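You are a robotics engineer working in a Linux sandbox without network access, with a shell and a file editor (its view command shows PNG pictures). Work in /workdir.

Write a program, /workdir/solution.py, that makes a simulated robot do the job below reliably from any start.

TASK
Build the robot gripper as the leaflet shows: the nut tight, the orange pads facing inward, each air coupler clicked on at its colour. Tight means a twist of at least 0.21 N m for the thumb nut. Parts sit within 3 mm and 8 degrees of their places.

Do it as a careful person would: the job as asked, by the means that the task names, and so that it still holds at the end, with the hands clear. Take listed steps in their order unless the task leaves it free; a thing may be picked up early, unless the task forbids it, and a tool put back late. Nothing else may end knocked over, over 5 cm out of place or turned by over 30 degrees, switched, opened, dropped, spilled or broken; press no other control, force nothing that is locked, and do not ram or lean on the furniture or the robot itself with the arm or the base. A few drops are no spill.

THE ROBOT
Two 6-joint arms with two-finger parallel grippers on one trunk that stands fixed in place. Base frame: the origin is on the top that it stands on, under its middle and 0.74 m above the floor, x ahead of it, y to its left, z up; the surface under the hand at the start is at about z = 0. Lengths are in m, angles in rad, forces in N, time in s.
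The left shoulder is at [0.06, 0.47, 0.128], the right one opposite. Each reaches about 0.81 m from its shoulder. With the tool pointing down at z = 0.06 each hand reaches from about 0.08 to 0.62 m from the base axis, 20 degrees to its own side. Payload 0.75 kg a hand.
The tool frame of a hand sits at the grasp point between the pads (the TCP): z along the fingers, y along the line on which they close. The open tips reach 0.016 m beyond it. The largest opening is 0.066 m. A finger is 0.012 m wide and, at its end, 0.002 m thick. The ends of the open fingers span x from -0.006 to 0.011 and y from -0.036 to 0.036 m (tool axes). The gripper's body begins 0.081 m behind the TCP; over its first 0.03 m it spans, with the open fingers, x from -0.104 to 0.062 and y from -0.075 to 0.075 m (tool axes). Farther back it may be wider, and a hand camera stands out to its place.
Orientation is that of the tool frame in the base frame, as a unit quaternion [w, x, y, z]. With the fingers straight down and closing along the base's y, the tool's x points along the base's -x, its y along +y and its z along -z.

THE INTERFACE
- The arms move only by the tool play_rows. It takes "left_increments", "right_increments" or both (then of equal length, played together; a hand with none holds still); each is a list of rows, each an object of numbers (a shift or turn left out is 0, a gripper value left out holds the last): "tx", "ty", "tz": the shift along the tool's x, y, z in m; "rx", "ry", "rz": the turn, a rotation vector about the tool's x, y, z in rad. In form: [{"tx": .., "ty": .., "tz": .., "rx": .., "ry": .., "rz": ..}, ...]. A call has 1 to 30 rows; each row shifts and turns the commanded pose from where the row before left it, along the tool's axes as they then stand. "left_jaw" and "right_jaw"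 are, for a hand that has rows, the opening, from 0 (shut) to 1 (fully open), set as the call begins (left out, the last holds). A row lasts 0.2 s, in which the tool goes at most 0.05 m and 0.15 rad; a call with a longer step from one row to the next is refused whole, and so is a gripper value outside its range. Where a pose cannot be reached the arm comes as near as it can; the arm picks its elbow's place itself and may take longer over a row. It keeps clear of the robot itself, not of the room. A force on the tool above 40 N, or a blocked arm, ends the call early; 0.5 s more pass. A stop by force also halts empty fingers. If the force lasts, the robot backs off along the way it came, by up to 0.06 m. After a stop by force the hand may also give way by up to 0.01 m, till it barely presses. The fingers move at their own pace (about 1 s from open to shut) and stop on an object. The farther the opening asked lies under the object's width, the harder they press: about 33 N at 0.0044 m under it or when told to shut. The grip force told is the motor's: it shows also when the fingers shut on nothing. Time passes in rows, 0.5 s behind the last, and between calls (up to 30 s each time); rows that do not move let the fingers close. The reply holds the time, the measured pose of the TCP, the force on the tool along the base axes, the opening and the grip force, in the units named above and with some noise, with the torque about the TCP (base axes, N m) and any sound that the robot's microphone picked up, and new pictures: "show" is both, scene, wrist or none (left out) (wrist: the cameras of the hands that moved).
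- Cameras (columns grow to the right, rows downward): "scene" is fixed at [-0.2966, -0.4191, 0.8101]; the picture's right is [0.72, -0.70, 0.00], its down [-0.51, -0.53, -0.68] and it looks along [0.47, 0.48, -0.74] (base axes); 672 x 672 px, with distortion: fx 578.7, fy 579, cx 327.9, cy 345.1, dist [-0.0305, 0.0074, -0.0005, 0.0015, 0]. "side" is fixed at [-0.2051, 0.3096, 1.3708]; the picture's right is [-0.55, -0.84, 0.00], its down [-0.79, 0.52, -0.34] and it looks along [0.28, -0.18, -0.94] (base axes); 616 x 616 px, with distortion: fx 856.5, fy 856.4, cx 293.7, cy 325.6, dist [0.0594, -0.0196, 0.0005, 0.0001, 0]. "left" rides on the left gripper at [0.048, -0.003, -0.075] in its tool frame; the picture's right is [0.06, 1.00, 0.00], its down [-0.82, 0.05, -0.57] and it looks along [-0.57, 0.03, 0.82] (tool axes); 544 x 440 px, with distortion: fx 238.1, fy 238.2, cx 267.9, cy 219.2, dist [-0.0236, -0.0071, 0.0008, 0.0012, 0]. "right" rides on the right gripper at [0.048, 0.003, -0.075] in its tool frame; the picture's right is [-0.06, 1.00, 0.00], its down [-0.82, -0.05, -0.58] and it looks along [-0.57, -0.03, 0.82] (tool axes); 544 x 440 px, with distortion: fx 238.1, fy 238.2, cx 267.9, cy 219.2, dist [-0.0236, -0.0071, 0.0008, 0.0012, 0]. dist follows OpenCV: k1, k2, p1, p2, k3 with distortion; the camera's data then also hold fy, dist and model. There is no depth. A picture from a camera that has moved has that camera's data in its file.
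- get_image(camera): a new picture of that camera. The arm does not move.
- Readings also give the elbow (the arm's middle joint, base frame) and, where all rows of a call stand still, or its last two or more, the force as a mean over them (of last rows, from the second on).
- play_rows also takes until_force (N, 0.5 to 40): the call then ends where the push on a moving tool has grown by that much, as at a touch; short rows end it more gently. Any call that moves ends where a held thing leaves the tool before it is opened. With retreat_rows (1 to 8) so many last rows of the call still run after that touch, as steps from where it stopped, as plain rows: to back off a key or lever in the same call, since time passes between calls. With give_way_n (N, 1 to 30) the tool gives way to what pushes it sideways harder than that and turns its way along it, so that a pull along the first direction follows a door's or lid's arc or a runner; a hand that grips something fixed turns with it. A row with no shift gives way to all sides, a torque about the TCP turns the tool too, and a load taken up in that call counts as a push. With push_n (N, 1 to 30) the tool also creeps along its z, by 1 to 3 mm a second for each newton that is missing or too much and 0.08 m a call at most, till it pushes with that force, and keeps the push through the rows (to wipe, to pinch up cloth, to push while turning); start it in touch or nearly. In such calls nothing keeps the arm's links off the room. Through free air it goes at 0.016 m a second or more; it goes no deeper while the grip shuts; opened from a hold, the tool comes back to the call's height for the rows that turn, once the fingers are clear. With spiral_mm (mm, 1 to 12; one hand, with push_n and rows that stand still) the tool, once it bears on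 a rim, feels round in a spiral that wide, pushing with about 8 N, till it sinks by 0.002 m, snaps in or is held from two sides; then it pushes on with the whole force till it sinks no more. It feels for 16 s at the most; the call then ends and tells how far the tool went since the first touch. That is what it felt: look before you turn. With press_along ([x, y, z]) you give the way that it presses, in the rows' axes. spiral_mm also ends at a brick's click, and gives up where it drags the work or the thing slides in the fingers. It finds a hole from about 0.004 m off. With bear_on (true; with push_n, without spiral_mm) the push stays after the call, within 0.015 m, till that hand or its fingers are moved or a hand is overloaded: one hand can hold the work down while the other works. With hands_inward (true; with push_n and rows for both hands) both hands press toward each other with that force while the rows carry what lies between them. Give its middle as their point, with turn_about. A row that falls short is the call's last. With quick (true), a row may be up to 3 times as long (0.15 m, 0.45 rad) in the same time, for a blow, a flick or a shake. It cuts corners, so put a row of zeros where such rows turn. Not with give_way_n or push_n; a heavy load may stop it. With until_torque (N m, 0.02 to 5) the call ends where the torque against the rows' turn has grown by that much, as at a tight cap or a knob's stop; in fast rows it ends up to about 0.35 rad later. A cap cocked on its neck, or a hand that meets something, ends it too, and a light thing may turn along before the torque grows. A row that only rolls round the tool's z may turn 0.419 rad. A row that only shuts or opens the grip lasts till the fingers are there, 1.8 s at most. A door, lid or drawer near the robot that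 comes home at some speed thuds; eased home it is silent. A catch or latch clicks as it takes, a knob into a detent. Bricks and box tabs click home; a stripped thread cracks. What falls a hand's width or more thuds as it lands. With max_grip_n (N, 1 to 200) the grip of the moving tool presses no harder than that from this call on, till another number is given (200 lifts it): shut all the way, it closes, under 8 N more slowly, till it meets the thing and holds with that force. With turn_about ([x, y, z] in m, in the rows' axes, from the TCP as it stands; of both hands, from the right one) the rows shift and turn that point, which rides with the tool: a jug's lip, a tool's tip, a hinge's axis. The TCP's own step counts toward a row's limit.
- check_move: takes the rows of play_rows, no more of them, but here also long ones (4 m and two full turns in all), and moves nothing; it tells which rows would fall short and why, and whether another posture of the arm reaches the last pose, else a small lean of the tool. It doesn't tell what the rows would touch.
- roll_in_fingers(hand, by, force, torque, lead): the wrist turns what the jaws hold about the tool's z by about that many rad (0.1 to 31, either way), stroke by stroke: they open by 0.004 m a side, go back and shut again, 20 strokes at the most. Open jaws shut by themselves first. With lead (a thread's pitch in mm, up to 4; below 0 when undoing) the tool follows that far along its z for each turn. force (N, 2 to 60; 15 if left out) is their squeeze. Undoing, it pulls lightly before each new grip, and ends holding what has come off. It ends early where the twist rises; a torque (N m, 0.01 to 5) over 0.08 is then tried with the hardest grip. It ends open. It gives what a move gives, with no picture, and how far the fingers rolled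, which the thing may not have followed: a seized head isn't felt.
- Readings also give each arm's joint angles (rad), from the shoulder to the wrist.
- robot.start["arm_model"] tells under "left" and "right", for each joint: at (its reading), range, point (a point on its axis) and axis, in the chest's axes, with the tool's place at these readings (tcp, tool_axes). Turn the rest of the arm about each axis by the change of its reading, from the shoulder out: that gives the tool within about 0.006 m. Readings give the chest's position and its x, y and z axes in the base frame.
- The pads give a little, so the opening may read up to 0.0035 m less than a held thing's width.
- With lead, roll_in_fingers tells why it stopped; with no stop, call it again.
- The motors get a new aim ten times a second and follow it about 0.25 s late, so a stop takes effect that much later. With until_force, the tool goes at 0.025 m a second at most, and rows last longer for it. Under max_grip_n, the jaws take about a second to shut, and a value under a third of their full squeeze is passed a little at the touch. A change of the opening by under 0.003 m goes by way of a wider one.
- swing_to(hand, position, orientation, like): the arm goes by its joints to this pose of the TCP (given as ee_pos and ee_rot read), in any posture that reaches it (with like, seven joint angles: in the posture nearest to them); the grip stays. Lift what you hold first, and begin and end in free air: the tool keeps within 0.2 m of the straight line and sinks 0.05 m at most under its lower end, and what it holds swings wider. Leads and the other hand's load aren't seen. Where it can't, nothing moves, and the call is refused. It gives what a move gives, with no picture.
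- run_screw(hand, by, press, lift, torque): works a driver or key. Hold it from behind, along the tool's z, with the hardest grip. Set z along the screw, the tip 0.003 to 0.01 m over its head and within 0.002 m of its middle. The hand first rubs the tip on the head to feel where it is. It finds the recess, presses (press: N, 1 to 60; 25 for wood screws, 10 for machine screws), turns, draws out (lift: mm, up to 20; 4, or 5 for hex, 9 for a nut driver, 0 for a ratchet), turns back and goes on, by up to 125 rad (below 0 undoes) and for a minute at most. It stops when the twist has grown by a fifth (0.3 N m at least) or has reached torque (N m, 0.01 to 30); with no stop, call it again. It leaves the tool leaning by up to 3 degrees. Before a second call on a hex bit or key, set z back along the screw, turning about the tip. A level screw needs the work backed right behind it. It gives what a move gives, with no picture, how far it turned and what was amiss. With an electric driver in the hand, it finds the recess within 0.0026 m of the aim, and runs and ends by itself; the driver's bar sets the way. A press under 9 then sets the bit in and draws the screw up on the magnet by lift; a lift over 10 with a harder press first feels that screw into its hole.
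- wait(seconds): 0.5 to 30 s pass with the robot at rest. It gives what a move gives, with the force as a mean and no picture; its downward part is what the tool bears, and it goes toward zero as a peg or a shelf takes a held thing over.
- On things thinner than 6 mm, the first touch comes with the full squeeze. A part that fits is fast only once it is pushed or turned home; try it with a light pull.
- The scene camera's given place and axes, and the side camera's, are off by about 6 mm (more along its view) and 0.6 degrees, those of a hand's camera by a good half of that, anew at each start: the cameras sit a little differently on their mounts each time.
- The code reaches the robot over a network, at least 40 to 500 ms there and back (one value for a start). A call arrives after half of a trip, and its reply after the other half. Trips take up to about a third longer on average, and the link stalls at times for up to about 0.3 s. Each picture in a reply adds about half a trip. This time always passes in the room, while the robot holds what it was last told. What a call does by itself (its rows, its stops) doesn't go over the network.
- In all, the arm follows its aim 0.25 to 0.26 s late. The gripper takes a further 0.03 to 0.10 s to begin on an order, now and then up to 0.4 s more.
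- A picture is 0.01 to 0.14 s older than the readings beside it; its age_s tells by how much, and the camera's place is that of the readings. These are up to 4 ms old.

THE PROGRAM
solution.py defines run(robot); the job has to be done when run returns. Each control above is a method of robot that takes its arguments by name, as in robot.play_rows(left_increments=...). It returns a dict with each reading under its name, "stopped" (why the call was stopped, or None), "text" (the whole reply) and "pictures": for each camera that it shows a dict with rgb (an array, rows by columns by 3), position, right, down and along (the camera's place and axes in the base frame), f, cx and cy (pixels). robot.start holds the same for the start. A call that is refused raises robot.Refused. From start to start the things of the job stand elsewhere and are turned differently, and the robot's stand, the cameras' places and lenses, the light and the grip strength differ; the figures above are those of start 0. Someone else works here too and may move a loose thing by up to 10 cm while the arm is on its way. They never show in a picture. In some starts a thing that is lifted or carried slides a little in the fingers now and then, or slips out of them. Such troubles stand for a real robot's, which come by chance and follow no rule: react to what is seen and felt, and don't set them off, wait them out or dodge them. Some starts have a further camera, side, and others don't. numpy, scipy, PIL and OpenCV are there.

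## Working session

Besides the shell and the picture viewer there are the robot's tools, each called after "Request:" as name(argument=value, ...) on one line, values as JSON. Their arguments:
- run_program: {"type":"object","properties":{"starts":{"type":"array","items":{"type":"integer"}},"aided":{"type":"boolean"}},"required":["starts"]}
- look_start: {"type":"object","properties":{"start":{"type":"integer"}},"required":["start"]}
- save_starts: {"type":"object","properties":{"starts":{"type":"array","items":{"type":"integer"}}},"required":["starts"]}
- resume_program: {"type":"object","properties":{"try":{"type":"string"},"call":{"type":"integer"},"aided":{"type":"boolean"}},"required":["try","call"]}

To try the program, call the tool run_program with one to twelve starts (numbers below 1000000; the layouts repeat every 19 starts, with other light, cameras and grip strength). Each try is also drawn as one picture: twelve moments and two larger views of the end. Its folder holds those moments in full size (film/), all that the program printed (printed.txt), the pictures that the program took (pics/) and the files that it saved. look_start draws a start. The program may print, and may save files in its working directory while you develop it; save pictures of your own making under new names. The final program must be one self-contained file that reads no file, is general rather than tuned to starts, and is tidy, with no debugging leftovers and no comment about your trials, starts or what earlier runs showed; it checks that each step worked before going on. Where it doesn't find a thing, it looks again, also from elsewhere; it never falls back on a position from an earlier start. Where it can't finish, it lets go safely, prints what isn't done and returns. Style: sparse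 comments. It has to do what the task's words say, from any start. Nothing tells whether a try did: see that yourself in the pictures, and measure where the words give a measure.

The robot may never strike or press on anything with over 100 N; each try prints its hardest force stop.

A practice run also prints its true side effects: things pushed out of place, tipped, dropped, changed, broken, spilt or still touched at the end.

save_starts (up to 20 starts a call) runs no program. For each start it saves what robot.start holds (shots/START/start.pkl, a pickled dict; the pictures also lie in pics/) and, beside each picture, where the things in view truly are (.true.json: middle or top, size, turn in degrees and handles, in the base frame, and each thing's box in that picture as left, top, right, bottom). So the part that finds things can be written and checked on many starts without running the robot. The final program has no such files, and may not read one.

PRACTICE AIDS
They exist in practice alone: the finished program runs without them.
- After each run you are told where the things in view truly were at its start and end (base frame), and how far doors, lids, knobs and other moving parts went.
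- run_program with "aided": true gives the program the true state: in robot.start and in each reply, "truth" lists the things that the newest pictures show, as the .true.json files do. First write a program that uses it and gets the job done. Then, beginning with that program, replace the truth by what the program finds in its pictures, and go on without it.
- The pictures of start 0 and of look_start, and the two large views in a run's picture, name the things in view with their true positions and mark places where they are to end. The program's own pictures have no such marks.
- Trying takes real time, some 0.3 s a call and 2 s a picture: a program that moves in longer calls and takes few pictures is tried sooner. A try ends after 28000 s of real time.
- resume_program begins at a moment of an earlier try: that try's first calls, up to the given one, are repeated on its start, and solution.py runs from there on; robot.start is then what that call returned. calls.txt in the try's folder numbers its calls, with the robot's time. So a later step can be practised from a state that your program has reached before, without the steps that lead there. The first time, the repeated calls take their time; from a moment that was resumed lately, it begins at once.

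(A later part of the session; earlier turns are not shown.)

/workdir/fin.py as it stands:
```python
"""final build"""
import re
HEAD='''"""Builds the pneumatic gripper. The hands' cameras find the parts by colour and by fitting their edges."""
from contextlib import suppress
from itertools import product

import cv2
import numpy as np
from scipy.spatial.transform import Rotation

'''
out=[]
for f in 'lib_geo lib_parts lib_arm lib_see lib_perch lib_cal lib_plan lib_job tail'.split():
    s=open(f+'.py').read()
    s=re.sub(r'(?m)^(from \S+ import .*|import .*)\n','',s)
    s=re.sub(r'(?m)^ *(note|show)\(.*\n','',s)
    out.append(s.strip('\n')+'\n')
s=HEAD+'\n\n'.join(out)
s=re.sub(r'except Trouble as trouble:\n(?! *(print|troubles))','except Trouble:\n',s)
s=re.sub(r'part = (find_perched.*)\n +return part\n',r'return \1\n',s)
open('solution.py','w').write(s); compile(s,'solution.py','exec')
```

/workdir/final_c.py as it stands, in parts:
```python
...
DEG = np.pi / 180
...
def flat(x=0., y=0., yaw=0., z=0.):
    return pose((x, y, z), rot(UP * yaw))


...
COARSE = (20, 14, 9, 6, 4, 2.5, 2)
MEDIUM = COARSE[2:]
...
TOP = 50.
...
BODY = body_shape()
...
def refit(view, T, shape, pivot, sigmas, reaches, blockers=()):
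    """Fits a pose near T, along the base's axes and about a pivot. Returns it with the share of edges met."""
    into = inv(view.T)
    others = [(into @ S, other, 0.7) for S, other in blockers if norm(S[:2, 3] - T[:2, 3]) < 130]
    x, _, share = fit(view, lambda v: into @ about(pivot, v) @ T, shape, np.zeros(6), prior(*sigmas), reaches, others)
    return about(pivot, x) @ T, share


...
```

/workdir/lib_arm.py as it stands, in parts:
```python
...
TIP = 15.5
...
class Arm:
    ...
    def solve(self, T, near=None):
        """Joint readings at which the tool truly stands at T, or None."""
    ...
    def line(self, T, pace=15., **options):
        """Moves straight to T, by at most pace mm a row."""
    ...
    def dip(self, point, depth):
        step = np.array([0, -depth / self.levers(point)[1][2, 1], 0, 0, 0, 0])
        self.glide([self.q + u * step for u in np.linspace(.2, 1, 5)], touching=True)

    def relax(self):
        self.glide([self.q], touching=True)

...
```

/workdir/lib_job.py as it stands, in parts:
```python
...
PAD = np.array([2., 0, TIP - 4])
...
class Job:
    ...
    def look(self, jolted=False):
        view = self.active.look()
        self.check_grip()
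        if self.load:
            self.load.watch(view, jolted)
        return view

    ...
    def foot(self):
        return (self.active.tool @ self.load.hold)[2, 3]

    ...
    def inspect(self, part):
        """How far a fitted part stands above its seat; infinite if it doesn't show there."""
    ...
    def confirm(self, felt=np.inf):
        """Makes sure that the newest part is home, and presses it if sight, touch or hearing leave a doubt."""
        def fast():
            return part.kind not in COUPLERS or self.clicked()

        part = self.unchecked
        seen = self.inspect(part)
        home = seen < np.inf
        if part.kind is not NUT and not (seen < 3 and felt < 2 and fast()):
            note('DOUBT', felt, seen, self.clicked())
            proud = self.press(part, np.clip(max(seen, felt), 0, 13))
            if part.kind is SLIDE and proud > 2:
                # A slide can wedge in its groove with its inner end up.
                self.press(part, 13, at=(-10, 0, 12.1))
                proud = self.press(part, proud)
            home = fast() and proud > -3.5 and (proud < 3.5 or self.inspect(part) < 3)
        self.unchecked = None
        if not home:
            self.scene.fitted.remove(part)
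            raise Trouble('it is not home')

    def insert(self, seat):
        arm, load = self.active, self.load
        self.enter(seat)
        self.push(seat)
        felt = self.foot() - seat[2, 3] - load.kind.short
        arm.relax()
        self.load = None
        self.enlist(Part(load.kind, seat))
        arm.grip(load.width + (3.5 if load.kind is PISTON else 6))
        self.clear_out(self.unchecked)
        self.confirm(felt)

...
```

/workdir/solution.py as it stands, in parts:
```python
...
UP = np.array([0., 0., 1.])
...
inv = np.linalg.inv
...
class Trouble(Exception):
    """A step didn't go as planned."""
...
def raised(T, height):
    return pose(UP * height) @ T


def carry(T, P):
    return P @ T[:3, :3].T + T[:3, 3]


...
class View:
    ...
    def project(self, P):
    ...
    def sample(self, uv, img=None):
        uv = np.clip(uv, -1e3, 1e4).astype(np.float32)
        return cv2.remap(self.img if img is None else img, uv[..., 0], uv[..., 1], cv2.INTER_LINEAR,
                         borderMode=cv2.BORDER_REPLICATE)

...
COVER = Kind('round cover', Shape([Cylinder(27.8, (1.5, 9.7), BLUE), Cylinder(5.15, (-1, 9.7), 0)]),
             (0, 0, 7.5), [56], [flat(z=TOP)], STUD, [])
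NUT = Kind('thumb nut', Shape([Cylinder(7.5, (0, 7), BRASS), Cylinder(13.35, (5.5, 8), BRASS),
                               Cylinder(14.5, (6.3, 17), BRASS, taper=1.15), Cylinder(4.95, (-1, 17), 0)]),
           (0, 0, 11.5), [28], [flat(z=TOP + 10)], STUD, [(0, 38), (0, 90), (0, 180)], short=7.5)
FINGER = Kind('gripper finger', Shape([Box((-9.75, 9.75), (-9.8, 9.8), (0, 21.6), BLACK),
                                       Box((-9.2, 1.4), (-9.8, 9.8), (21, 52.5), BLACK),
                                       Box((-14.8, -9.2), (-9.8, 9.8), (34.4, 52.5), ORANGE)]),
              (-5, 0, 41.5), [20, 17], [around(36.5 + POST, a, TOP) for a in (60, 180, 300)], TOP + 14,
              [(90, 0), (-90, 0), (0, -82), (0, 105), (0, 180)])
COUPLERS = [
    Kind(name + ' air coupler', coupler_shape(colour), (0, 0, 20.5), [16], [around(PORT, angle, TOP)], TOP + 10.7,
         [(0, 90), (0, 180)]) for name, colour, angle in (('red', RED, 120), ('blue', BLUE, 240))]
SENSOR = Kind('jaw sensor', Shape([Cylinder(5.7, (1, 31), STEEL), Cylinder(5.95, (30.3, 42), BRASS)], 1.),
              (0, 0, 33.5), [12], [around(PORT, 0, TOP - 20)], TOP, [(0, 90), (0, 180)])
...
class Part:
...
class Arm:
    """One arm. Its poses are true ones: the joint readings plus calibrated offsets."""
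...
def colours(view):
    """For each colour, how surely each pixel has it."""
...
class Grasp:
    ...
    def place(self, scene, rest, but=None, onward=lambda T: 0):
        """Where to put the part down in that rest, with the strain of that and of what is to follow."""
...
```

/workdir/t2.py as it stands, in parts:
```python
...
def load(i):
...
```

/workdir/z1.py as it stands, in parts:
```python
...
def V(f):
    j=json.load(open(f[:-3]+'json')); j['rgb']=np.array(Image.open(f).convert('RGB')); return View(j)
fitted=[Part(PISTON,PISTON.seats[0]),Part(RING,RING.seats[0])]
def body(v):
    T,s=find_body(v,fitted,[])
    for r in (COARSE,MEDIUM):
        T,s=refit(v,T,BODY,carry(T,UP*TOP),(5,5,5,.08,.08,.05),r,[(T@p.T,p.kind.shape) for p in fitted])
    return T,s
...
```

Request:
run_program(starts=[67,68,69,70,71,72])

```text
start 67: the program ran to its end; ended at 1174 s after 583 calls; force stops 0; side effects: none; picture: runs/028_start67/film.png
truly, at the start (base frame, m): gripper body middle [0.359, -0.003, 0.038], turned 80.0 degrees; piston middle [0.187, -0.057, 0.014], turned -150.0 degrees; bronze ring middle [0.272, 0.274, 0.007], turned 173.0 degrees; jaw slide middle [0.285, 0.147, 0.013], turned -55.0 degrees; gripper finger middle [0.143, -0.337, 0.026], turned -18.0 degrees; jaw slide middle [0.244, 0.004, 0.013], turned -15.0 degrees; gripper finger middle [0.203, -0.201, 0.026], turned 124.0 degrees; jaw slide middle [0.462, 0.364, 0.013], turned -154.0 degrees; gripper finger middle [0.176, 0.014, 0.026], turned -152.0 degrees; round cover middle [0.342, 0.354, 0.005], turned 159.0 degrees; jaw sensor middle [0.292, -0.141, 0.021], turned -29.0 degrees; thumb nut middle [0.427, 0.22, 0.009], turned 165.0 degrees; blue air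 coupler middle [0.315, -0.223, 0.014], turned 114.0 degrees; red air coupler middle [0.296, -0.266, 0.014], turned -18.0 degrees; gripper leaflet middle [0.595, -0.076, 0.133], turned -104.0 degrees
truly, at the end (base frame, m): gripper body middle [0.359, -0.003, 0.038], turned 80.0 degrees; piston middle [0.359, -0.003, 0.036], turned -39.0 degrees; bronze ring middle [0.359, -0.003, 0.043], turned -155.0 degrees; jaw slide middle [0.324, 0.004, 0.051], turned 170.0 degrees; gripper finger middle [0.387, 0.029, 0.076], turned 49.0 degrees; jaw slide middle [0.372, -0.037, 0.051], turned -71.0 degrees; gripper finger middle [0.373, -0.041, 0.076], turned -72.0 degrees; jaw slide middle [0.383, 0.025, 0.051], turned 50.0 degrees; gripper finger middle [0.319, 0.004, 0.076], turned 170.0 degrees; round cover middle [0.359, -0.003, 0.055], turned 8.0 degrees; jaw sensor middle [0.405, -0.011, 0.051], turned 0.0 degrees; thumb nut middle [0.359, -0.003, 0.068], turned 97.0 degrees; blue air coupler middle [0.329, -0.039, 0.064], turned -57.0 degrees; red air coupler middle [0.344, 0.041, 0.064], turned 48.0 degrees; parts bin middle [0.635, -0.47, 0.063], turned -90.0 degrees
The gripper is built; the nut took 0.29 N m.

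start 68: the program ran to its end; ended at 755 s after 457 calls; force stops 0; side effects: none; picture: runs/028_start68/film.png
truly, at the start (base frame, m): gripper body middle [0.183, -0.026, 0.038], turned 140.0 degrees; piston middle [0.336, -0.09, 0.014], turned -148.0 degrees; bronze ring middle [0.354, 0.448, 0.007], turned 50.0 degrees; jaw slide middle [0.255, 0.172, 0.013], turned -57.0 degrees; gripper finger middle [0.393, -0.296, 0.026], turned -43.0 degrees; jaw slide middle [0.404, -0.014, 0.013], turned -168.0 degrees; gripper finger middle [0.334, -0.238, 0.026], turned -41.0 degrees; jaw slide middle [0.129, 0.291, 0.013], turned 114.0 degrees; gripper finger middle [0.325, 0.104, 0.026], turned 91.0 degrees; round cover middle [0.264, 0.347, 0.005], turned -157.0 degrees; jaw sensor middle [0.247, -0.358, 0.021], turned 10.0 degrees; thumb nut middle [0.276, 0.105, 0.009], turned -155.0 degrees; blue air coupler middle [0.095, -0.153, 0.014], turned 171.0 degrees; red air coupler middle [0.222, -0.25, 0.014], turned -35.0 degrees; gripper leaflet middle [0.569, 0.041, 0.133], turned -97.0 degrees
truly, at the end (base frame, m): gripper body middle [0.183, -0.025, 0.038], turned 140.0 degrees; piston middle [0.183, -0.026, 0.036], turned 171.0 degrees; bronze ring middle [0.183, -0.026, 0.043], turned -141.0 degrees; jaw slide middle [0.219, -0.032, 0.051], turned -10.0 degrees; gripper finger middle [0.157, -0.056, 0.076], turned -130.0 degrees; jaw slide middle [0.171, 0.009, 0.051], turned 109.0 degrees; gripper finger middle [0.169, 0.014, 0.076], turned 110.0 degrees; jaw slide middle [0.16, -0.052, 0.051], turned -130.0 degrees; gripper finger middle [0.224, -0.033, 0.076], turned -11.0 degrees; round cover middle [0.183, -0.026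, 0.055], turned 174.0 degrees; jaw sensor middle [0.213, 0.01, 0.051], turned 60.0 degrees; thumb nut middle [0.183, -0.025, 0.068], turned 55.0 degrees; blue air coupler middle [0.199, -0.07, 0.064], turned 88.0 degrees; red air coupler middle [0.137, -0.017, 0.064], turned 137.0 degrees; parts bin middle [0.585, -0.47, 0.063], turned -90.0 degrees
The gripper is built; the nut took 0.31 N m.

start 69: the program ran to its end; ended at 1410 s after 790 calls; force stops 0; side effects: none; picture: runs/028_start69/film.png
truly, at the start (base frame, m): gripper body middle [0.355, -0.067, 0.038], turned 179.0 degrees; piston middle [0.362, 0.033, 0.014], turned 10.0 degrees; bronze ring middle [0.577, 0.257, 0.007], turned 3.0 degrees; jaw slide middle [0.201, -0.005, 0.013], turned 95.0 degrees; gripper finger middle [0.185, -0.169, 0.026], turned 135.0 degrees; jaw slide middle [0.264, 0.252, 0.013], turned -114.0 degrees; gripper finger middle [0.216, -0.353, 0.026], turned 110.0 degrees; jaw slide middle [0.195, 0.173, 0.013], turned 137.0 degrees; gripper finger middle [0.172, -0.237, 0.026], turned -147.0 degrees; round cover middle [0.409, 0.231, 0.005], turned 54.0 degrees; jaw sensor middle [0.408, -0.352, 0.021], turned 48.0 degrees; thumb nut middle [0.312, 0.148, 0.009], turned 76.0 degrees; blue air coupler middle [0.152, -0.062, 0.014], turned -137.0 degrees; red air coupler middle [0.267, -0.197, 0.014], turned -146.0 degrees; gripper leaflet middle [0.597, -0.163, 0.133], turned -95.0 degrees
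truly, at the end (base frame, m): gripper body middle [0.359, -0.061, 0.038], turned 175.0 degrees; piston middle [0.358, -0.061, 0.036], turned 93.0 degrees; jaw slide middle [0.329, -0.04, 0.051], turned 145.0 degrees; gripper finger middle [0.355, -0.102, 0.076], turned -95.0 degrees; jaw slide middle [0.356, -0.097, 0.051], turned -94.0 degrees; gripper finger middle [0.396, -0.043, 0.076], turned 25.0 degrees; jaw slide middle [0.392, -0.045, 0.051], turned 25.0 degrees; gripper finger middle [0.324, -0.037, 0.076], turned 145.0 degrees; round cover middle [0.359, -0.061, 0.055], turned -10.0 degrees; jaw sensor middle [0.363, -0.014, 0.051], turned 134.0 degrees; thumb nut middle [0.359, -0.061, 0.068], turned 143.0 degrees; blue air coupler middle [0.397, -0.088, 0.064], turned -172.0 degrees; red air coupler middle [0.316, -0.081, 0.064], turned 57.0 degrees; parts bin middle [0.635, -0.52, 0.063], turned -90.0 degrees
The gripper is built; the nut took 0.31 N m.

start 70: the program ran to its end; ended at 1057 s after 668 calls; force stops 0; side effects: none; picture: runs/028_start70/film.png
truly, at the start (base frame, m): gripper body middle [0.181, -0.066, 0.038], turned 100.0 degrees; piston middle [0.38, 0.213, 0.014], turned -13.0 degrees; bronze ring middle [0.19, 0.178, 0.007], turned 174.0 degrees; jaw slide middle [0.425, -0.069, 0.013], turned 14.0 degrees; gripper finger middle [0.273, -0.223, 0.026], turned 149.0 degrees; jaw slide middle [0.461, 0.413, 0.013], turned -104.0 degrees; gripper finger middle [0.321, -0.157, 0.026], turned 147.0 degrees; jaw slide middle [0.351, 0.027, 0.013], turned -71.0 degrees; gripper finger middle [0.166, 0.093, 0.026], turned 46.0 degrees; round cover middle [0.347, -0.054, 0.005], turned 84.0 degrees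; jaw sensor middle [0.425, -0.285, 0.021], turned 38.0 degrees; thumb nut middle [0.248, 0.354, 0.009], turned -106.0 degrees; blue air coupler middle [0.375, -0.233, 0.014], turned -85.0 degrees; red air coupler middle [0.181, -0.262, 0.014], turned -8.0 degrees; gripper leaflet middle [0.605, -0.083, 0.133], turned -83.0 degrees
truly, at the end (base frame, m): gripper body middle [0.181, -0.066, 0.038], turned 100.0 degrees; bronze ring middle [0.181, -0.066, 0.043], turned -35.0 degrees; jaw slide middle [0.146, -0.072, 0.051], turned -170.0 degrees; gripper finger middle [0.141, -0.073, 0.076], turned -170.0 degrees; jaw slide middle [0.194, -0.033, 0.051], turned 70.0 degrees; gripper finger middle [0.195, -0.028, 0.076], turned 70.0 degrees; jaw slide middle [0.204, -0.094, 0.051], turned -50.0 degrees; gripper finger middle [0.207, -0.098, 0.076], turned -50.0 degrees; round cover middle [0.181, -0.066, 0.055], turned 13.0 degrees; jaw sensor middle [0.227, -0.058, 0.051], turned 10.0 degrees; thumb nut middle [0.181, -0.066, 0.068], turned -22.0 degrees; blue air coupler middle [0.164, -0.11, 0.064], turned 104.0 degrees; red air coupler middle [0.151, -0.03, 0.064], turned 122.0 degrees; parts bin middle [0.635, -0.47, 0.063], turned -90.0 degrees
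The gripper is built; the nut took 0.29 N m.

start 71: the program ran to its end; ended at 1362 s after 741 calls; force stops 0; side effects: none; picture: runs/028_start71/film.png
truly, at the start (base frame, m): gripper body middle [0.368, -0.091, 0.038], turned 144.0 degrees; piston middle [0.354, 0.035, 0.014], turned 161.0 degrees; bronze ring middle [0.239, 0.01, 0.007], turned -143.0 degrees; jaw slide middle [0.106, 0.198, 0.013], turned 58.0 degrees; gripper finger middle [0.389, -0.293, 0.026], turned 23.0 degrees; jaw slide middle [0.575, 0.183, 0.013], turned 143.0 degrees; gripper finger middle [0.321, -0.211, 0.026], turned 159.0 degrees; jaw slide middle [0.512, 0.205, 0.013], turned -17.0 degrees; gripper finger middle [0.23, -0.172, 0.026], turned -169.0 degrees; round cover middle [0.297, 0.108, 0.005], turned -180.0 degrees; jaw sensor middle [0.369, -0.226, 0.021], turned -71.0 degrees; thumb nut middle [0.309, 0.344, 0.009], turned -58.0 degrees; blue air coupler middle [0.334, -0.334, 0.014], turned 44.0 degrees; red air coupler middle [0.219, -0.426, 0.014], turned -12.0 degrees; gripper leaflet middle [0.6, -0.089, 0.133], turned -93.0 degrees
truly, at the end (base frame, m): gripper body middle [0.371, -0.086, 0.038], turned 142.0 degrees; piston middle [0.371, -0.086, 0.036], turned -170.0 degrees; bronze ring middle [0.371, -0.086, 0.043], turned 168.0 degrees; jaw slide middle [0.357, -0.052, 0.051], turned 112.0 degrees; gripper finger middle [0.411, -0.092, 0.076], turned -8.0 degrees; jaw slide middle [0.348, -0.115, 0.051], turned -128.0 degrees; gripper finger middle [0.345, -0.119, 0.076], turned -128.0 degrees; jaw slide middle [0.406, -0.092, 0.051], turned -8.0 degrees; gripper finger middle [0.355, -0.048, 0.076], turned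 112.0 degrees; round cover middle [0.371, -0.086, 0.055], turned 72.0 degrees; jaw sensor middle [0.386, -0.053, 0.06], turned -58.0 degrees; thumb nut middle [0.371, -0.086, 0.068], turned 154.0 degrees; blue air coupler middle [0.388, -0.13, 0.064], turned -24.0 degrees; red air coupler middle [0.324, -0.08, 0.064], turned 147.0 degrees
The gripper is built; the nut took 0.28 N m.

start 72: the program ran to its end; ended at 468 s after 271 calls; force stops 0; side effects: none; picture: runs/028_start72/film.png
truly, at the start (base frame, m): gripper body middle [0.239, -0.101, 0.038], turned -91.0 degrees; piston middle [0.301, 0.172, 0.014], turned -114.0 degrees; bronze ring middle [0.433, 0.226, 0.007], turned 155.0 degrees; jaw slide middle [0.251, 0.061, 0.013], turned -171.0 degrees; gripper finger middle [0.209, -0.252, 0.026], turned 72.0 degrees; jaw slide middle [0.391, 0.309, 0.013], turned 163.0 degrees; gripper finger middle [0.256, -0.234, 0.026], turned -176.0 degrees; jaw slide middle [0.23, 0.163, 0.013], turned 157.0 degrees; gripper finger middle [0.34, -0.087, 0.026], turned -114.0 degrees; round cover middle [0.255, 0.334, 0.005], turned -86.0 degrees; jaw sensor middle [0.339, 0.063, 0.021], turned 87.0 degrees; thumb nut middle [0.355, 0.236, 0.009], turned 7.0 degrees; blue air coupler middle [0.376, -0.382, 0.014], turned -105.0 degrees; red air coupler middle [0.284, -0.39, 0.014], turned 149.0 degrees; gripper leaflet middle [0.567, -0.111, 0.133], turned -98.0 degrees
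truly, at the end (base frame, m): gripper body middle [0.24, -0.102, 0.038], turned -91.0 degrees; piston middle [0.24, -0.102, 0.036], turned -34.0 degrees; bronze ring middle [0.24, -0.102, 0.043], turned -26.0 degrees; jaw slide middle [0.276, -0.102, 0.051], turned -1.0 degrees; gripper finger middle [0.209, -0.252, 0.026], turned 72.0 degrees; jaw slide middle [0.221, -0.134, 0.051], turned -121.0 degrees; gripper finger middle [0.256, -0.234, 0.026], turned -176.0 degrees; jaw slide middle [0.222, -0.07, 0.051], turned 119.0 degrees; gripper finger middle [0.34, -0.087, 0.026], turned -114.0 degrees; round cover middle [0.255, 0.334, 0.005], turned -86.0 degrees; jaw sensor middle [0.339, 0.063, 0.021], turned 87.0 degrees; thumb nut middle [0.355, 0.236, 0.009], turned 7.0 degrees; blue air coupler middle [0.376, -0.382, 0.014], turned -105.0 degrees; red air coupler middle [0.284, -0.39, 0.014], turned 149.0 degrees; parts bin middle [0.585, -0.52, 0.063], turned -90.0 degrees; carton of clamps middle [0.54, 0.68, 0.055], turned -90.0 degrees
Stopped, because out of reach. Not done: round cover, thumb nut, gripper finger, gripper finger, gripper finger, red air coupler, blue air coupler, jaw sensor, checking the jaw slide, tightening the nut.
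```

```bash
cd /workdir; python3 - <<'E'
import cv2,numpy as np,glob,json
N=lambda f:int(f.split('/')[-1].split('_')[0])
ims=[]
for s,n in ((71,10),(72,5)):
    fs=sorted(glob.glob(f'runs/028_start{s}/pics/*.png'),key=N)
    print(s,[(N(f),f.split('_')[-1][0],[round(x*1e3) for x in json.load(open(f[:-3]+'json'))['position']]) for f in fs[-22:]])
    for f in fs[-n:]:
        im=cv2.imread(f)[20:320,110:430]; im=cv2.resize(im,None,fx=1.15,fy=1.15,interpolation=cv2.INTER_CUBIC)
        cv2.putText(im,f'{s} '+f.split('/')[-1],(4,18),0,.6,(0,255,255),2); ims.append(im)
cv2.imwrite('v/f71.png',np.vstack([np.hstack(ims[i:i+5]) for i in range(0,len(ims),5)]))
E
tail -42 runs/028_start72/calls.txt | awk '{printf "%s:%s:%s ", $1,$2,substr($4,1,1)}'; echo; tail -50 runs/028_start71/calls.txt | awk '{printf "%s:%s:%s ", $1,$2,substr($4,1,1)}'; echo; grep -n "out of reach" -B14 -A6 lib_arm.py lib_plan.py | cut -d- -f2- | cut -c1-140; grep -n "^SENSOR" -A4 lib_parts.py
```

```text
71 [(683, 'r', [354, -99, 187]), (684, 'r', [354, -98, 177]), (692, 'r', [354, -99, 185]), (696, 'r', [289, -328, 172]), (697, 'r', [290, -328, 127]), (700, 'r', [289, -328, 107]), (701, 'r', [289, -329, 127]), (704, 'r', [380, -92, 237]), (705, 'r', [382, -90, 185]), (706, 'r', [383, -90, 176]), (723, 'r', [382, -90, 186]), (726, 'r', [326, -238, 173]), (727, 'r', [326, -237, 143]), (730, 'r', [326, -240, 122]), (731, 'r', [325, -240, 140]), (734, 'r', [370, -90, 251]), (735, 'r', [370, -88, 184]), (736, 'r', [371, -88, 175]), (748, 'r', [370, -87, 181]), (749, 'r', [371, -86, 180]), (780, 'r', [373, -86, 176]), (796, 'r', [372, -85, 173])]
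72 [(178, 'r', [238, -96, 167]), (179, 'r', [238, -96, 158]), (187, 'r', [238, -96, 165]), (194, 'r', [239, -95, 165]), (198, 'l', [208, 120, 173]), (199, 'l', [207, 121, 122]), (206, 'l', [206, 122, 101]), (207, 'l', [206, 123, 119]), (209, 'l', [181, -86, 204]), (210, 'l', [180, -89, 165]), (211, 'l', [181, -89, 152]), (223, 'l', [178, -91, 163]), (228, 'l', [388, 321, 173]), (229, 'l', [383, 302, 133]), (234, 'l', [382, 302, 114]), (235, 'l', [382, 302, 134]), (238, 'l', [221, -139, 226]), (239, 'l', [222, -142, 181]), (241, 'l', [221, -144, 173]), (256, 'l', [222, -144, 183]), (272, 'l', [221, -145, 174]), (281, 'l', [234, -136, 180])]
229:413.6:p 230:414.7:p 231:415.8:p 232:416.9:p 233:418.0:p 234:419.1:p 235:420.2:p 236:421.3:p 237:423.2:p 238:424.7:p 239:426.0:p 240:427.6:p 241:428.7:p 242:429.8:p 243:430.9:p 244:432.0:p 245:433.9:p 246:435.8:p 247:437.3:p 248:438.9:p 249:440.0:p 250:441.2:p 251:442.3:p 252:443.6:p 253:444.8:p 254:446.0:p 255:447.1:p 256:448.2:p 257:449.3:p 258:450.4:p 259:452.3:p 260:453.4:p 261:454.4:p 262:455.5:p 263:456.6:p 264:457.7:p 265:458.8:p 266:459.9:p 267:461.0:p 268:462.5:s 269:464.8:s 270:467.5:s 
689:1241.5:p 690:1243.2:p 691:1244.8:p 692:1246.4:p 693:1247.6:p 694:1248.9:p 695:1250.2:p 696:1251.5:p 697:1252.8:p 698:1254.1:p 699:1255.4:p 700:1256.6:p 701:1257.8:p 702:1259.1:p 703:1260.3:p 704:1262.5:p 705:1263.8:p 706:1281.6:p 707:1282.7:s 708:1284.5:p 709:1285.8:p 710:1303.7:p 711:1304.8:s 712:1306.6:p 713:1307.9:p 714:1325.7:p 715:1326.8:s 716:1329.1:p 717:1330.3:p 718:1331.6:p 719:1333.5:p 720:1334.9:p 721:1337.4:p 722:1338.7:p 723:1340.0:p 724:1341.4:p 725:1342.6:p 726:1343.8:p 727:1345.2:p 728:1346.5:p 729:1347.7:p 730:1348.9:p 731:1350.2:p 732:1351.4:p 733:1352.8:p 734:1354.9:p 735:1356.1:p 736:1357.6:p 737:1359.1:p 738:1361.5:s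 
128-        """The aim that brings joints moving that way to q; those of way 0 are left slack there."""
129-        sag, friction = self.softness(q)
130-        return q - sag + friction * (self.bias + way * self.lead)
131-
132-    def learn(self, start, way):
133-        miss = (self.aim - self.aim_for(self.q, way)) / self.softness(self.q)[1]
134-        miss = 0.1 * np.clip(miss, -1, 1) * ((self.q - start) * way > 2e-3)
135-        self.bias, self.lead = np.clip(self.bias + miss, -.6, .6), np.clip(self.lead + miss * way, .4, 1.8)
136-
137-    def call(self, control, **arguments):
138-        try:
139-            self.take(getattr(self.robot, control)(**arguments))
140-        except self.robot.Refused as refusal:
141-            raise Trouble(f'{control} was refused: {refusal}')
lib_arm.py:142:        self.synced = self.synced and not self.reply['stopped'] and not any('out of reach' in key for key in self.reply)
143-        self.sounds.append(self.reply.get('heard') or '')
144-
145-    def swing(self, q):
146-        """Goes by the joints to the readings q. A shoulder that overshoots ends no lower than that."""
147-        start, way = self.q, np.sign(q - self.q) * (np.abs(q - self.q) > SLACK)
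148-        aim = self.aim_for(q, np.r_[way[0], -way.any().astype(int), way[2:]])
-
183-        self.aim = aim
184-        if not touching:
185-            if not self.synced:
186-                raise Trouble('the arm was stopped')
187-            self.learn(start, way)
188-
189-    def line(self, T, pace=15., **options):
190-        """Moves straight to T, by at most pace mm a row."""
191-        here, path = self.tool, [self.q]
192-        shift, turn = T[:3, 3] - here[:3, 3], rotvec(here[:3, :3].T @ T[:3, :3])
193-        n = int(min(28, max(norm(shift) / pace, norm(turn) / 0.08) + 1))
194-        for u in np.arange(1, n + 1) / n:
195-            path.append(self.solve(pose(here[:3, 3] + u * shift, here[:3, :3] @ rot(u * turn)), path[-1]))
196-            if path[-1] is None:
lib_arm.py:197:                raise Trouble('out of reach')
198-        self.glide(path[1:], **options)
199-
200-    def levers(self, point):
201-        """Where a point of the tool is, and how base, shoulder and elbow move it."""
202-        T, axes, points = self.chain(self.q + self.offsets)
203-        p = carry(T, point)
-
265-        return q if above is None else above
266-
267-    def slack(stops):
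268-        worst = np.inf
269-        for a, b in zip([arm.q] + stops, stops):
270-            for u in np.linspace(0, 1, 3 + int(np.abs(b - a).max() / .08))[1:-1]:
271-                q = a + u * (b - a)
272-                p = arm.fk(q + arm.offsets)[:3, 3]
273-                wanted = min([22] + [gap - 2 + .15 * norm(p - at) for gap, at in ends])
274-                worst = min(worst, clearance(q) - wanted)
275-        return worst
276-
277-    end, ready, here = arm.solve(goal), arm.solve(ready_pose(arm)), arm.tool
278-    if end is None:
lib_plan.py:279:        raise Trouble('out of reach')
280-    ends = [(clearance(arm.q), here[:3, 3]), (clearance(end), goal[:3, 3])]
281-    options = [[end]]
282-    for height in (120, 150, 185, 230):
283-        up, over = lifted(here, arm.q, height), lifted(goal, end, height)
284-        options += [[up, end], [over, end], [up, over, end]]
285-        for rolls in ([up[5]], [over[5]], [up[5], over[5]]) if height > 150 else []:
100:SENSOR = Kind('jaw sensor', Shape([Cylinder(5.7, (1, 31), STEEL), Cylinder(5.95, (30.3, 42), BRASS)], 1.),
101-              (0, 0, 33.5), [12], [around(PORT, 0, TOP - 20)], TOP, [(0, 90), (0, 180)])
102-ORDER = [PISTON, RING, SLIDE, SLIDE, SLIDE, COVER, NUT, FINGER, FINGER, FINGER, *COUPLERS, SENSOR]
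103-
104-
```

View /workdir/v/f71.png

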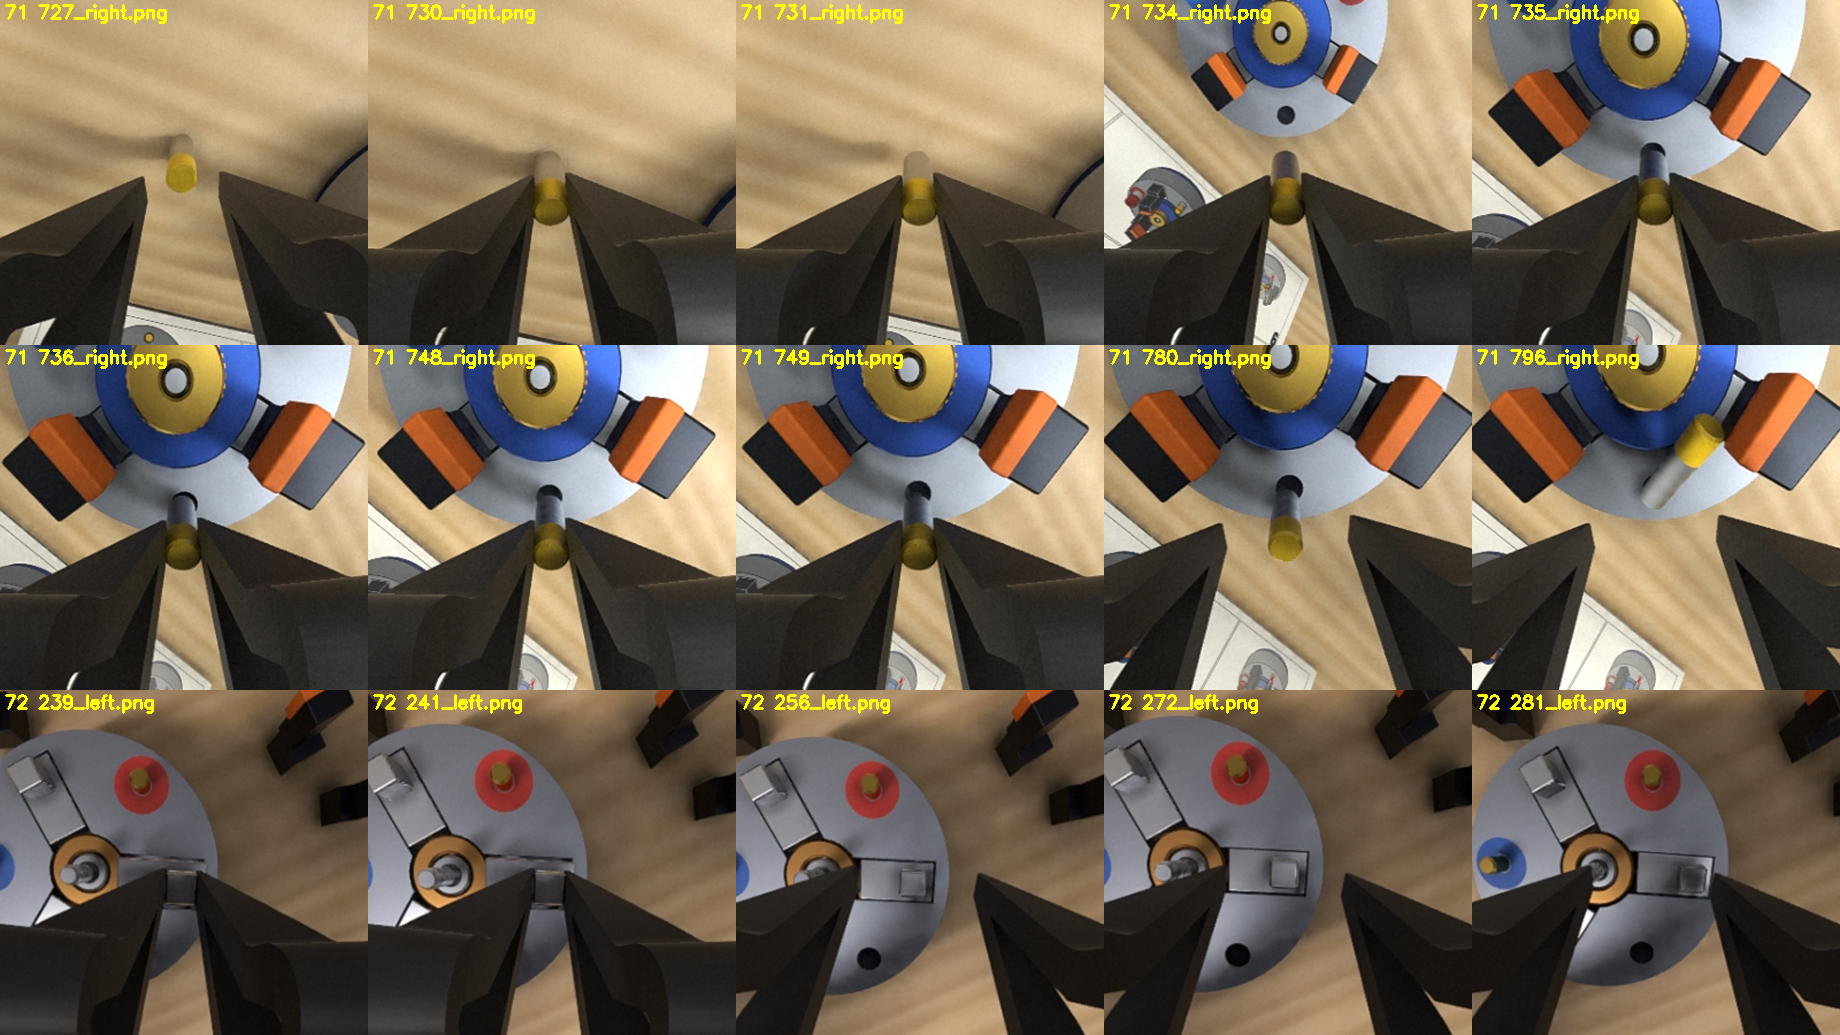

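```bash
cd /workdir && sed -n '/    def solve/,/    def [a-z_]*(/p' lib_arm.py; sed -n '/^def colours/,/^def /p' lib_see.py; grep -n "def sample" -A6 lib_see.py lib_geo.py; grep -n "skin\b.*=\|outward\b.*=\|tints\b.*=" lib_geo.py lib_parts.py; grep -n "raised(arm.tool" lib_job.py; grep -h "DOUBT" runs/01[3-6]*/notes.txt | awk '{print int($3)}' | sort -n | uniq -c | tr '\n' ';'; sed -n '/    def inspect/,/    def press/p' lib_job.py
```

```text
    def solve(self, T, near=None):
        """Joint readings at which the tool truly stands at T, or None."""
        if self.stretch(T) > 0.997:
            return None
        if near is None:
            q = np.array([0., 0.3, 1.3, 0., 1.6, 0.])
            here, there = self.chain(q)[2][4] - self.shoulder, carry(T, self.wrist) - self.shoulder
            q[0] = self.axes[0, 2] * wrap(np.arctan2(there[1], there[0]) - np.arctan2(here[1], here[0]))
            q[5] = self.sense * yaw_of(inv(self.fk(q)) @ T)
        else:
            q = near + self.offsets
        weight = np.r_[[2e-3] * 3, 1, 1, 1]
        for _ in range(30):
            F, J = self.jacobian(q)
            miss = weight * np.r_[T[:3, 3] - F[:3, 3], rotvec(T[:3, :3] @ F[:3, :3].T)]
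            if np.abs(miss).max() < 2e-5:
                q = q - self.offsets
                q[5] = wrap(q[5]) if near is None else q[5]
                return q if self.room(q) > 0.02 else None
            J = J * weight[:, None]
            step = np.linalg.solve(J.T @ J + 1e-6 * np.eye(6), J.T @ miss)
            q = q + step * min(1, 0.4 / np.abs(step).max())
        return None

    def room(self, q):
def colours(view):
    """For each colour, how surely each pixel has it."""
    if not hasattr(view, 'colours'):
        r, g, b = np.log(view.img + 4).transpose(2, 0, 1)
        look = np.dstack([r - g, b - g, g])
        plain = look[::3, ::3][view.covered[::3, ::3] == 0]
        wood = np.array([.18, -.31, 5.])
        for spread in ((.13, .15, .9), (.07, .1, .6), (.04, .07, .4)):
            near = plain[(np.abs(plain - wood) < spread).all(1)]
            wood = np.median(near, 0) if len(near) > 100 else wood
        odds = np.zeros((MIRROR,) + g.shape, np.float32)
        for colour, mean, spread in LOOKS:
            odds[colour] += np.exp(-.5 * (((look - wood - mean) / spread) ** 2).sum(2))
        odds *= (view.covered == 0) / (odds.sum(0) + 0.003)
        odds[SHEEN] = odds[BLACK] + odds[STEEL]
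        view.colours = odds
    return view.colours


def on_plane(T, rays, z):
lib_geo.py:221:    def sample(self, uv, img=None):
lib_geo.py-222-        uv = np.clip(uv, -1e3, 1e4).astype(np.float32)
lib_geo.py-223-        return cv2.remap(self.img if img is None else img, uv[..., 0], uv[..., 1], cv2.INTER_LINEAR,
lib_geo.py-224-                         borderMode=cv2.BORDER_REPLICATE)
lib_geo.py-225-
lib_geo.py-226-    def shows(self, P):
lib_geo.py-227-        uv = self.project(P)
lib_geo.py:147:        self.skin = P[(depth > 0) & (depth < step)]
lib_geo.py:148:        self.tints = self.colour(self.skin)
lib_geo.py:149:        self.outward = self.normals(self.skin)
lib_parts.py:34:        self.tints, self.at = tints, points.mean(0)
lib_parts.py:58:        self.marks = [Mark([top], shape.skin[shape.tints == top])]
lib_parts.py:62:            self.marks += [Mark([STEEL], shape.skin[shape.tints == STEEL])]
284:        arm.line(raised(arm.tool, 20), 8, show='wrist')
374:        arm.line(raised(arm.tool, top + 12 - carry(arm.tool, UP * TIP)[2]), 5)
509:            arm.line(raised(arm.tool, min(45, 85 - low)), 6)
      3 -1;     22 0;      6 1;     15 2;      6 3;      1 4;    def inspect(self, part):
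        """How far a fitted part stands above its seat; infinite if it doesn't show there."""
        scene, view = self.scene, self.look()
        self.track_body(view, part.T)
        T = scene.body @ part.T
        others = [(S, shape) for S, shape in scene.assembly() if norm(S - T) > 1]
        S, share = max((refit(view, raised(T, h), part.kind.shape, T[:3, 3], (.6, .6, 4, .02, .02, .01), MEDIUM, others)
                        for h in (0, 7)), key=lambda found: found[1] - .015 * abs(found[0][2, 3] - T[2, 3]))
        note(' DONE', share, untwist(inv(T) @ S)[:3], truth_of(self.active.reply, part))
        return S[2, 3] - T[2, 3] if share > .3 else np.inf

    def press(self, part, proud, at=None):
```

```bash
cd /workdir && python3 - <<'E'
s=open('lib_arm.py').read()
s=s.replace('''    def relax(self):
''','''    def rise(self, height, pace):
        """Lifts the tool straight up, or by the shoulder alone where that is out of reach."""
        if any(self.solve(raised(self.tool, height * u), self.q) is None for u in np.linspace(0, 1, 5)):
            return self.dip(PAD, -height)
        self.line(raised(self.tool, height), pace)

    def relax(self):
''',1)
open('lib_arm.py','w').write(s)
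s=open('lib_job.py').read()
s=s.replace("arm.line(raised(arm.tool, top + 12 - carry(arm.tool, UP * TIP)[2]), 5)","arm.rise(top + 12 - carry(arm.tool, UP * TIP)[2], 5)")
s=s.replace("arm.line(raised(arm.tool, min(45, 85 - low)), 6)","arm.rise(min(45, 85 - low), 6)")
s=s.replace('''        felt = self.foot() - seat[2, 3] - load.kind.short
''','''        felt = self.foot() - seat[2, 3] - load.kind.short
        if felt > 7:
            raise Trouble('it does not go down')
''')
s=s.replace('''    def press(self, part, proud, at=None):
''','''    def head_shows(self, part):
        """Whether the colour of a fitted part's head is seen in its place."""
        view, shape = self.look(), part.kind.shape
        tint = shape.tints[np.argmax(shape.skin[:, 2])]
        head = carry(inv(view.T) @ self.scene.body @ part.T, shape.skin[shape.tints == tint])
        return view.sample(view.project(head)[None], colours(view)[tint]).mean() > .3

    def press(self, part, proud, at=None):
''')
s=s.replace('''            home = fast() and proud > -3.5 and (proud < 3.5 or self.inspect(part) < 3)
''','''            home = fast() and proud > -3.5 and (proud < 3.5 or self.inspect(part) < 3)
            home = home and (part.kind is not SENSOR or self.head_shows(part))
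''')
open('lib_job.py','w').write(s)
E
python3 fin.py; python3 chk.py | grep -v "unused local"; grep -n "^PAD\|PAD =" solution.py; cat > z4.py <<'E'
from z1 import *
import z1
z1.fitted[:]=[Part(k,q) for k in (COVER,NUT,FINGER,*COUPLERS) for q in k.seats]
L=[sorted(glob.glob(r+'/pics/*.png'),key=N)[-1] for r in sorted(glob.glob('runs/02[48]_start*')+glob.glob('runs/017_start*')) if r[-2:] not in('44','65','72')]+['runs/028_start71/pics/780_right.png']
for f in L[int(sys.argv[1])::2]:
    v=V(f)
    try: B,s=body(v)
    except Exception: print(f[5:16],'x'); continue
    class J: look=lambda s:v; scene=type('S',(),dict(body=B))
    p=Part(SENSOR,SENSOR.seats[0]); sh=SENSOR.shape; t=sh.tints[np.argmax(sh.skin[:,2])]
    print(f[9:16],N(f),'b%.2f'%s,'%.2f'%v.sample(v.project(carry(inv(v.T)@B@p.T,sh.skin[sh.tints==t]))[None],colours(v)[t]).mean(),Job.head_shows(J(),p),end=' | ')
E
(python3 z4.py 0 > o1.txt 2>&1 & python3 z4.py 1 > o2.txt 2>&1; wait); cat o1.txt o2.txt
```

```text
undefined self top
undefined part top
1429:PAD = np.array([2., 0, TIP - 4])
017_start43 x
017_start46 x
start48 994 b0.18 0.00 False | 017_start50 x
017_start52 x
017_start54 x
024_start56 x
024_start58 x
start60 660 b0.33 0.20 False | 024_start62 x
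024_start64 x
start67 633 b0.28 0.03 False | 028_start69 x
028_start71 x
017_start45 x
017_start47 x
017_start49 x
017_start51 x
017_start53 x
024_start55 x
024_start57 x
024_start59 x
024_start61 x
start63 641 b0.35 0.51 True | 024_start66 x
028_start68 x
028_start70 x
028_start71 x
```

```bash
cd /workdir && cat > z4.py <<'E'
from z1 import *
fit_=[Part(k,q) for k in (COVER,NUT,FINGER,*COUPLERS) for q in k.seats]
TR={55:(222,-35,-125),56:(237,-29,101),57:(146,-4,126),58:(295,2,-89),59:(140,52,19),60:(174,-47,2),61:(160,63,-73),62:(203,58,97),63:(311,29,96),64:(245,-41,-108),66:(292,75,-180),67:(359,-3,80),68:(183,-25,140),69:(359,-61,175),70:(181,-66,100),71:(371,-86,142)}
L=[(s,sorted(glob.glob(f'runs/02[48]_start{s}/pics/*.png'),key=N)[-1]) for s in TR]+[(71,'runs/028_start71/pics/780_right.png')]
sh=SENSOR.shape; t=sh.tints[np.argmax(sh.skin[:,2])]; ims=[]
for s,f in L[int(sys.argv[1])::2]:
    v=V(f); x,y,a=TR[s]; best=(None,0)
    for dx,dy in product((-9,0,9),(-9,0,9)):
        T=flat(x+dx,y+dy,(a-90)*DEG)
        for r in (COARSE,MEDIUM): T,q=refit(v,T,BODY,carry(T,UP*TOP),(5,5,5,.05,.05,.04),r,[(T@p.T,p.kind.shape) for p in fit_])
        if q>best[1]: best=(T,q)
        if q>.72: break
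    B,q=best; uv=v.project(carry(inv(v.T)@B@SENSOR.seats[0],sh.skin[sh.tints==t]))
    print(s,N(f),'b%.2f'%q,'%.2f'%v.sample(uv[None],colours(v)[t]).mean(),end=' | ',flush=True)
E
(timeout 70 python3 z4.py 0 > o1.txt 2>&1 & timeout 70 python3 z4.py 1 > o2.txt 2>&1; wait); cat o1.txt o2.txt
```

```text
55 593 b0.66 0.73 | 57 632 b0.75 0.93 | 59 584 b0.66 0.91 | 61 740 b0.73 0.76 | 63 641 b0.57 0.80 | 66 613 b0.67 0.82 | 68 502 b0.75 0.87 | 70 718 b0.74 0.92 | 71 780 b0.73 0.03 | 56 620 b0.73 0.85 | 58 587 b0.73 0.58 | 60 660 b0.67 0.96 | 62 560 b0.67 0.95 | 64 592 b0.74 0.81 | 67 633 b0.61 0.84 | 69 846 b0.70 0.72 | 71 796 b0.71 0.00 | 
```

```bash
cd /workdir && awk 'length>120' solution.py | wc -l; cp solution.py final_d.py && rm -f stop && cat >> solution.py <<'E'


_run, _call = run, Arm.call


def _guarded(self, control, **arguments):
    import os
    if os.path.exists('/workdir/stop'):
        raise TimeoutError
    return _call(self, control, **arguments)


Arm.call = _guarded


def run(robot):
    try:
        _run(robot)
    except TimeoutError:
        print('CUT OFF by the practice deadline')
E
python3 -m py_compile solution.py; nohup setsid sh -c 'while [ $(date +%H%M) -lt 1444 ]; do sleep 5; done; touch /workdir/stop' >/dev/null 2>&1 &
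```

```text
0
```

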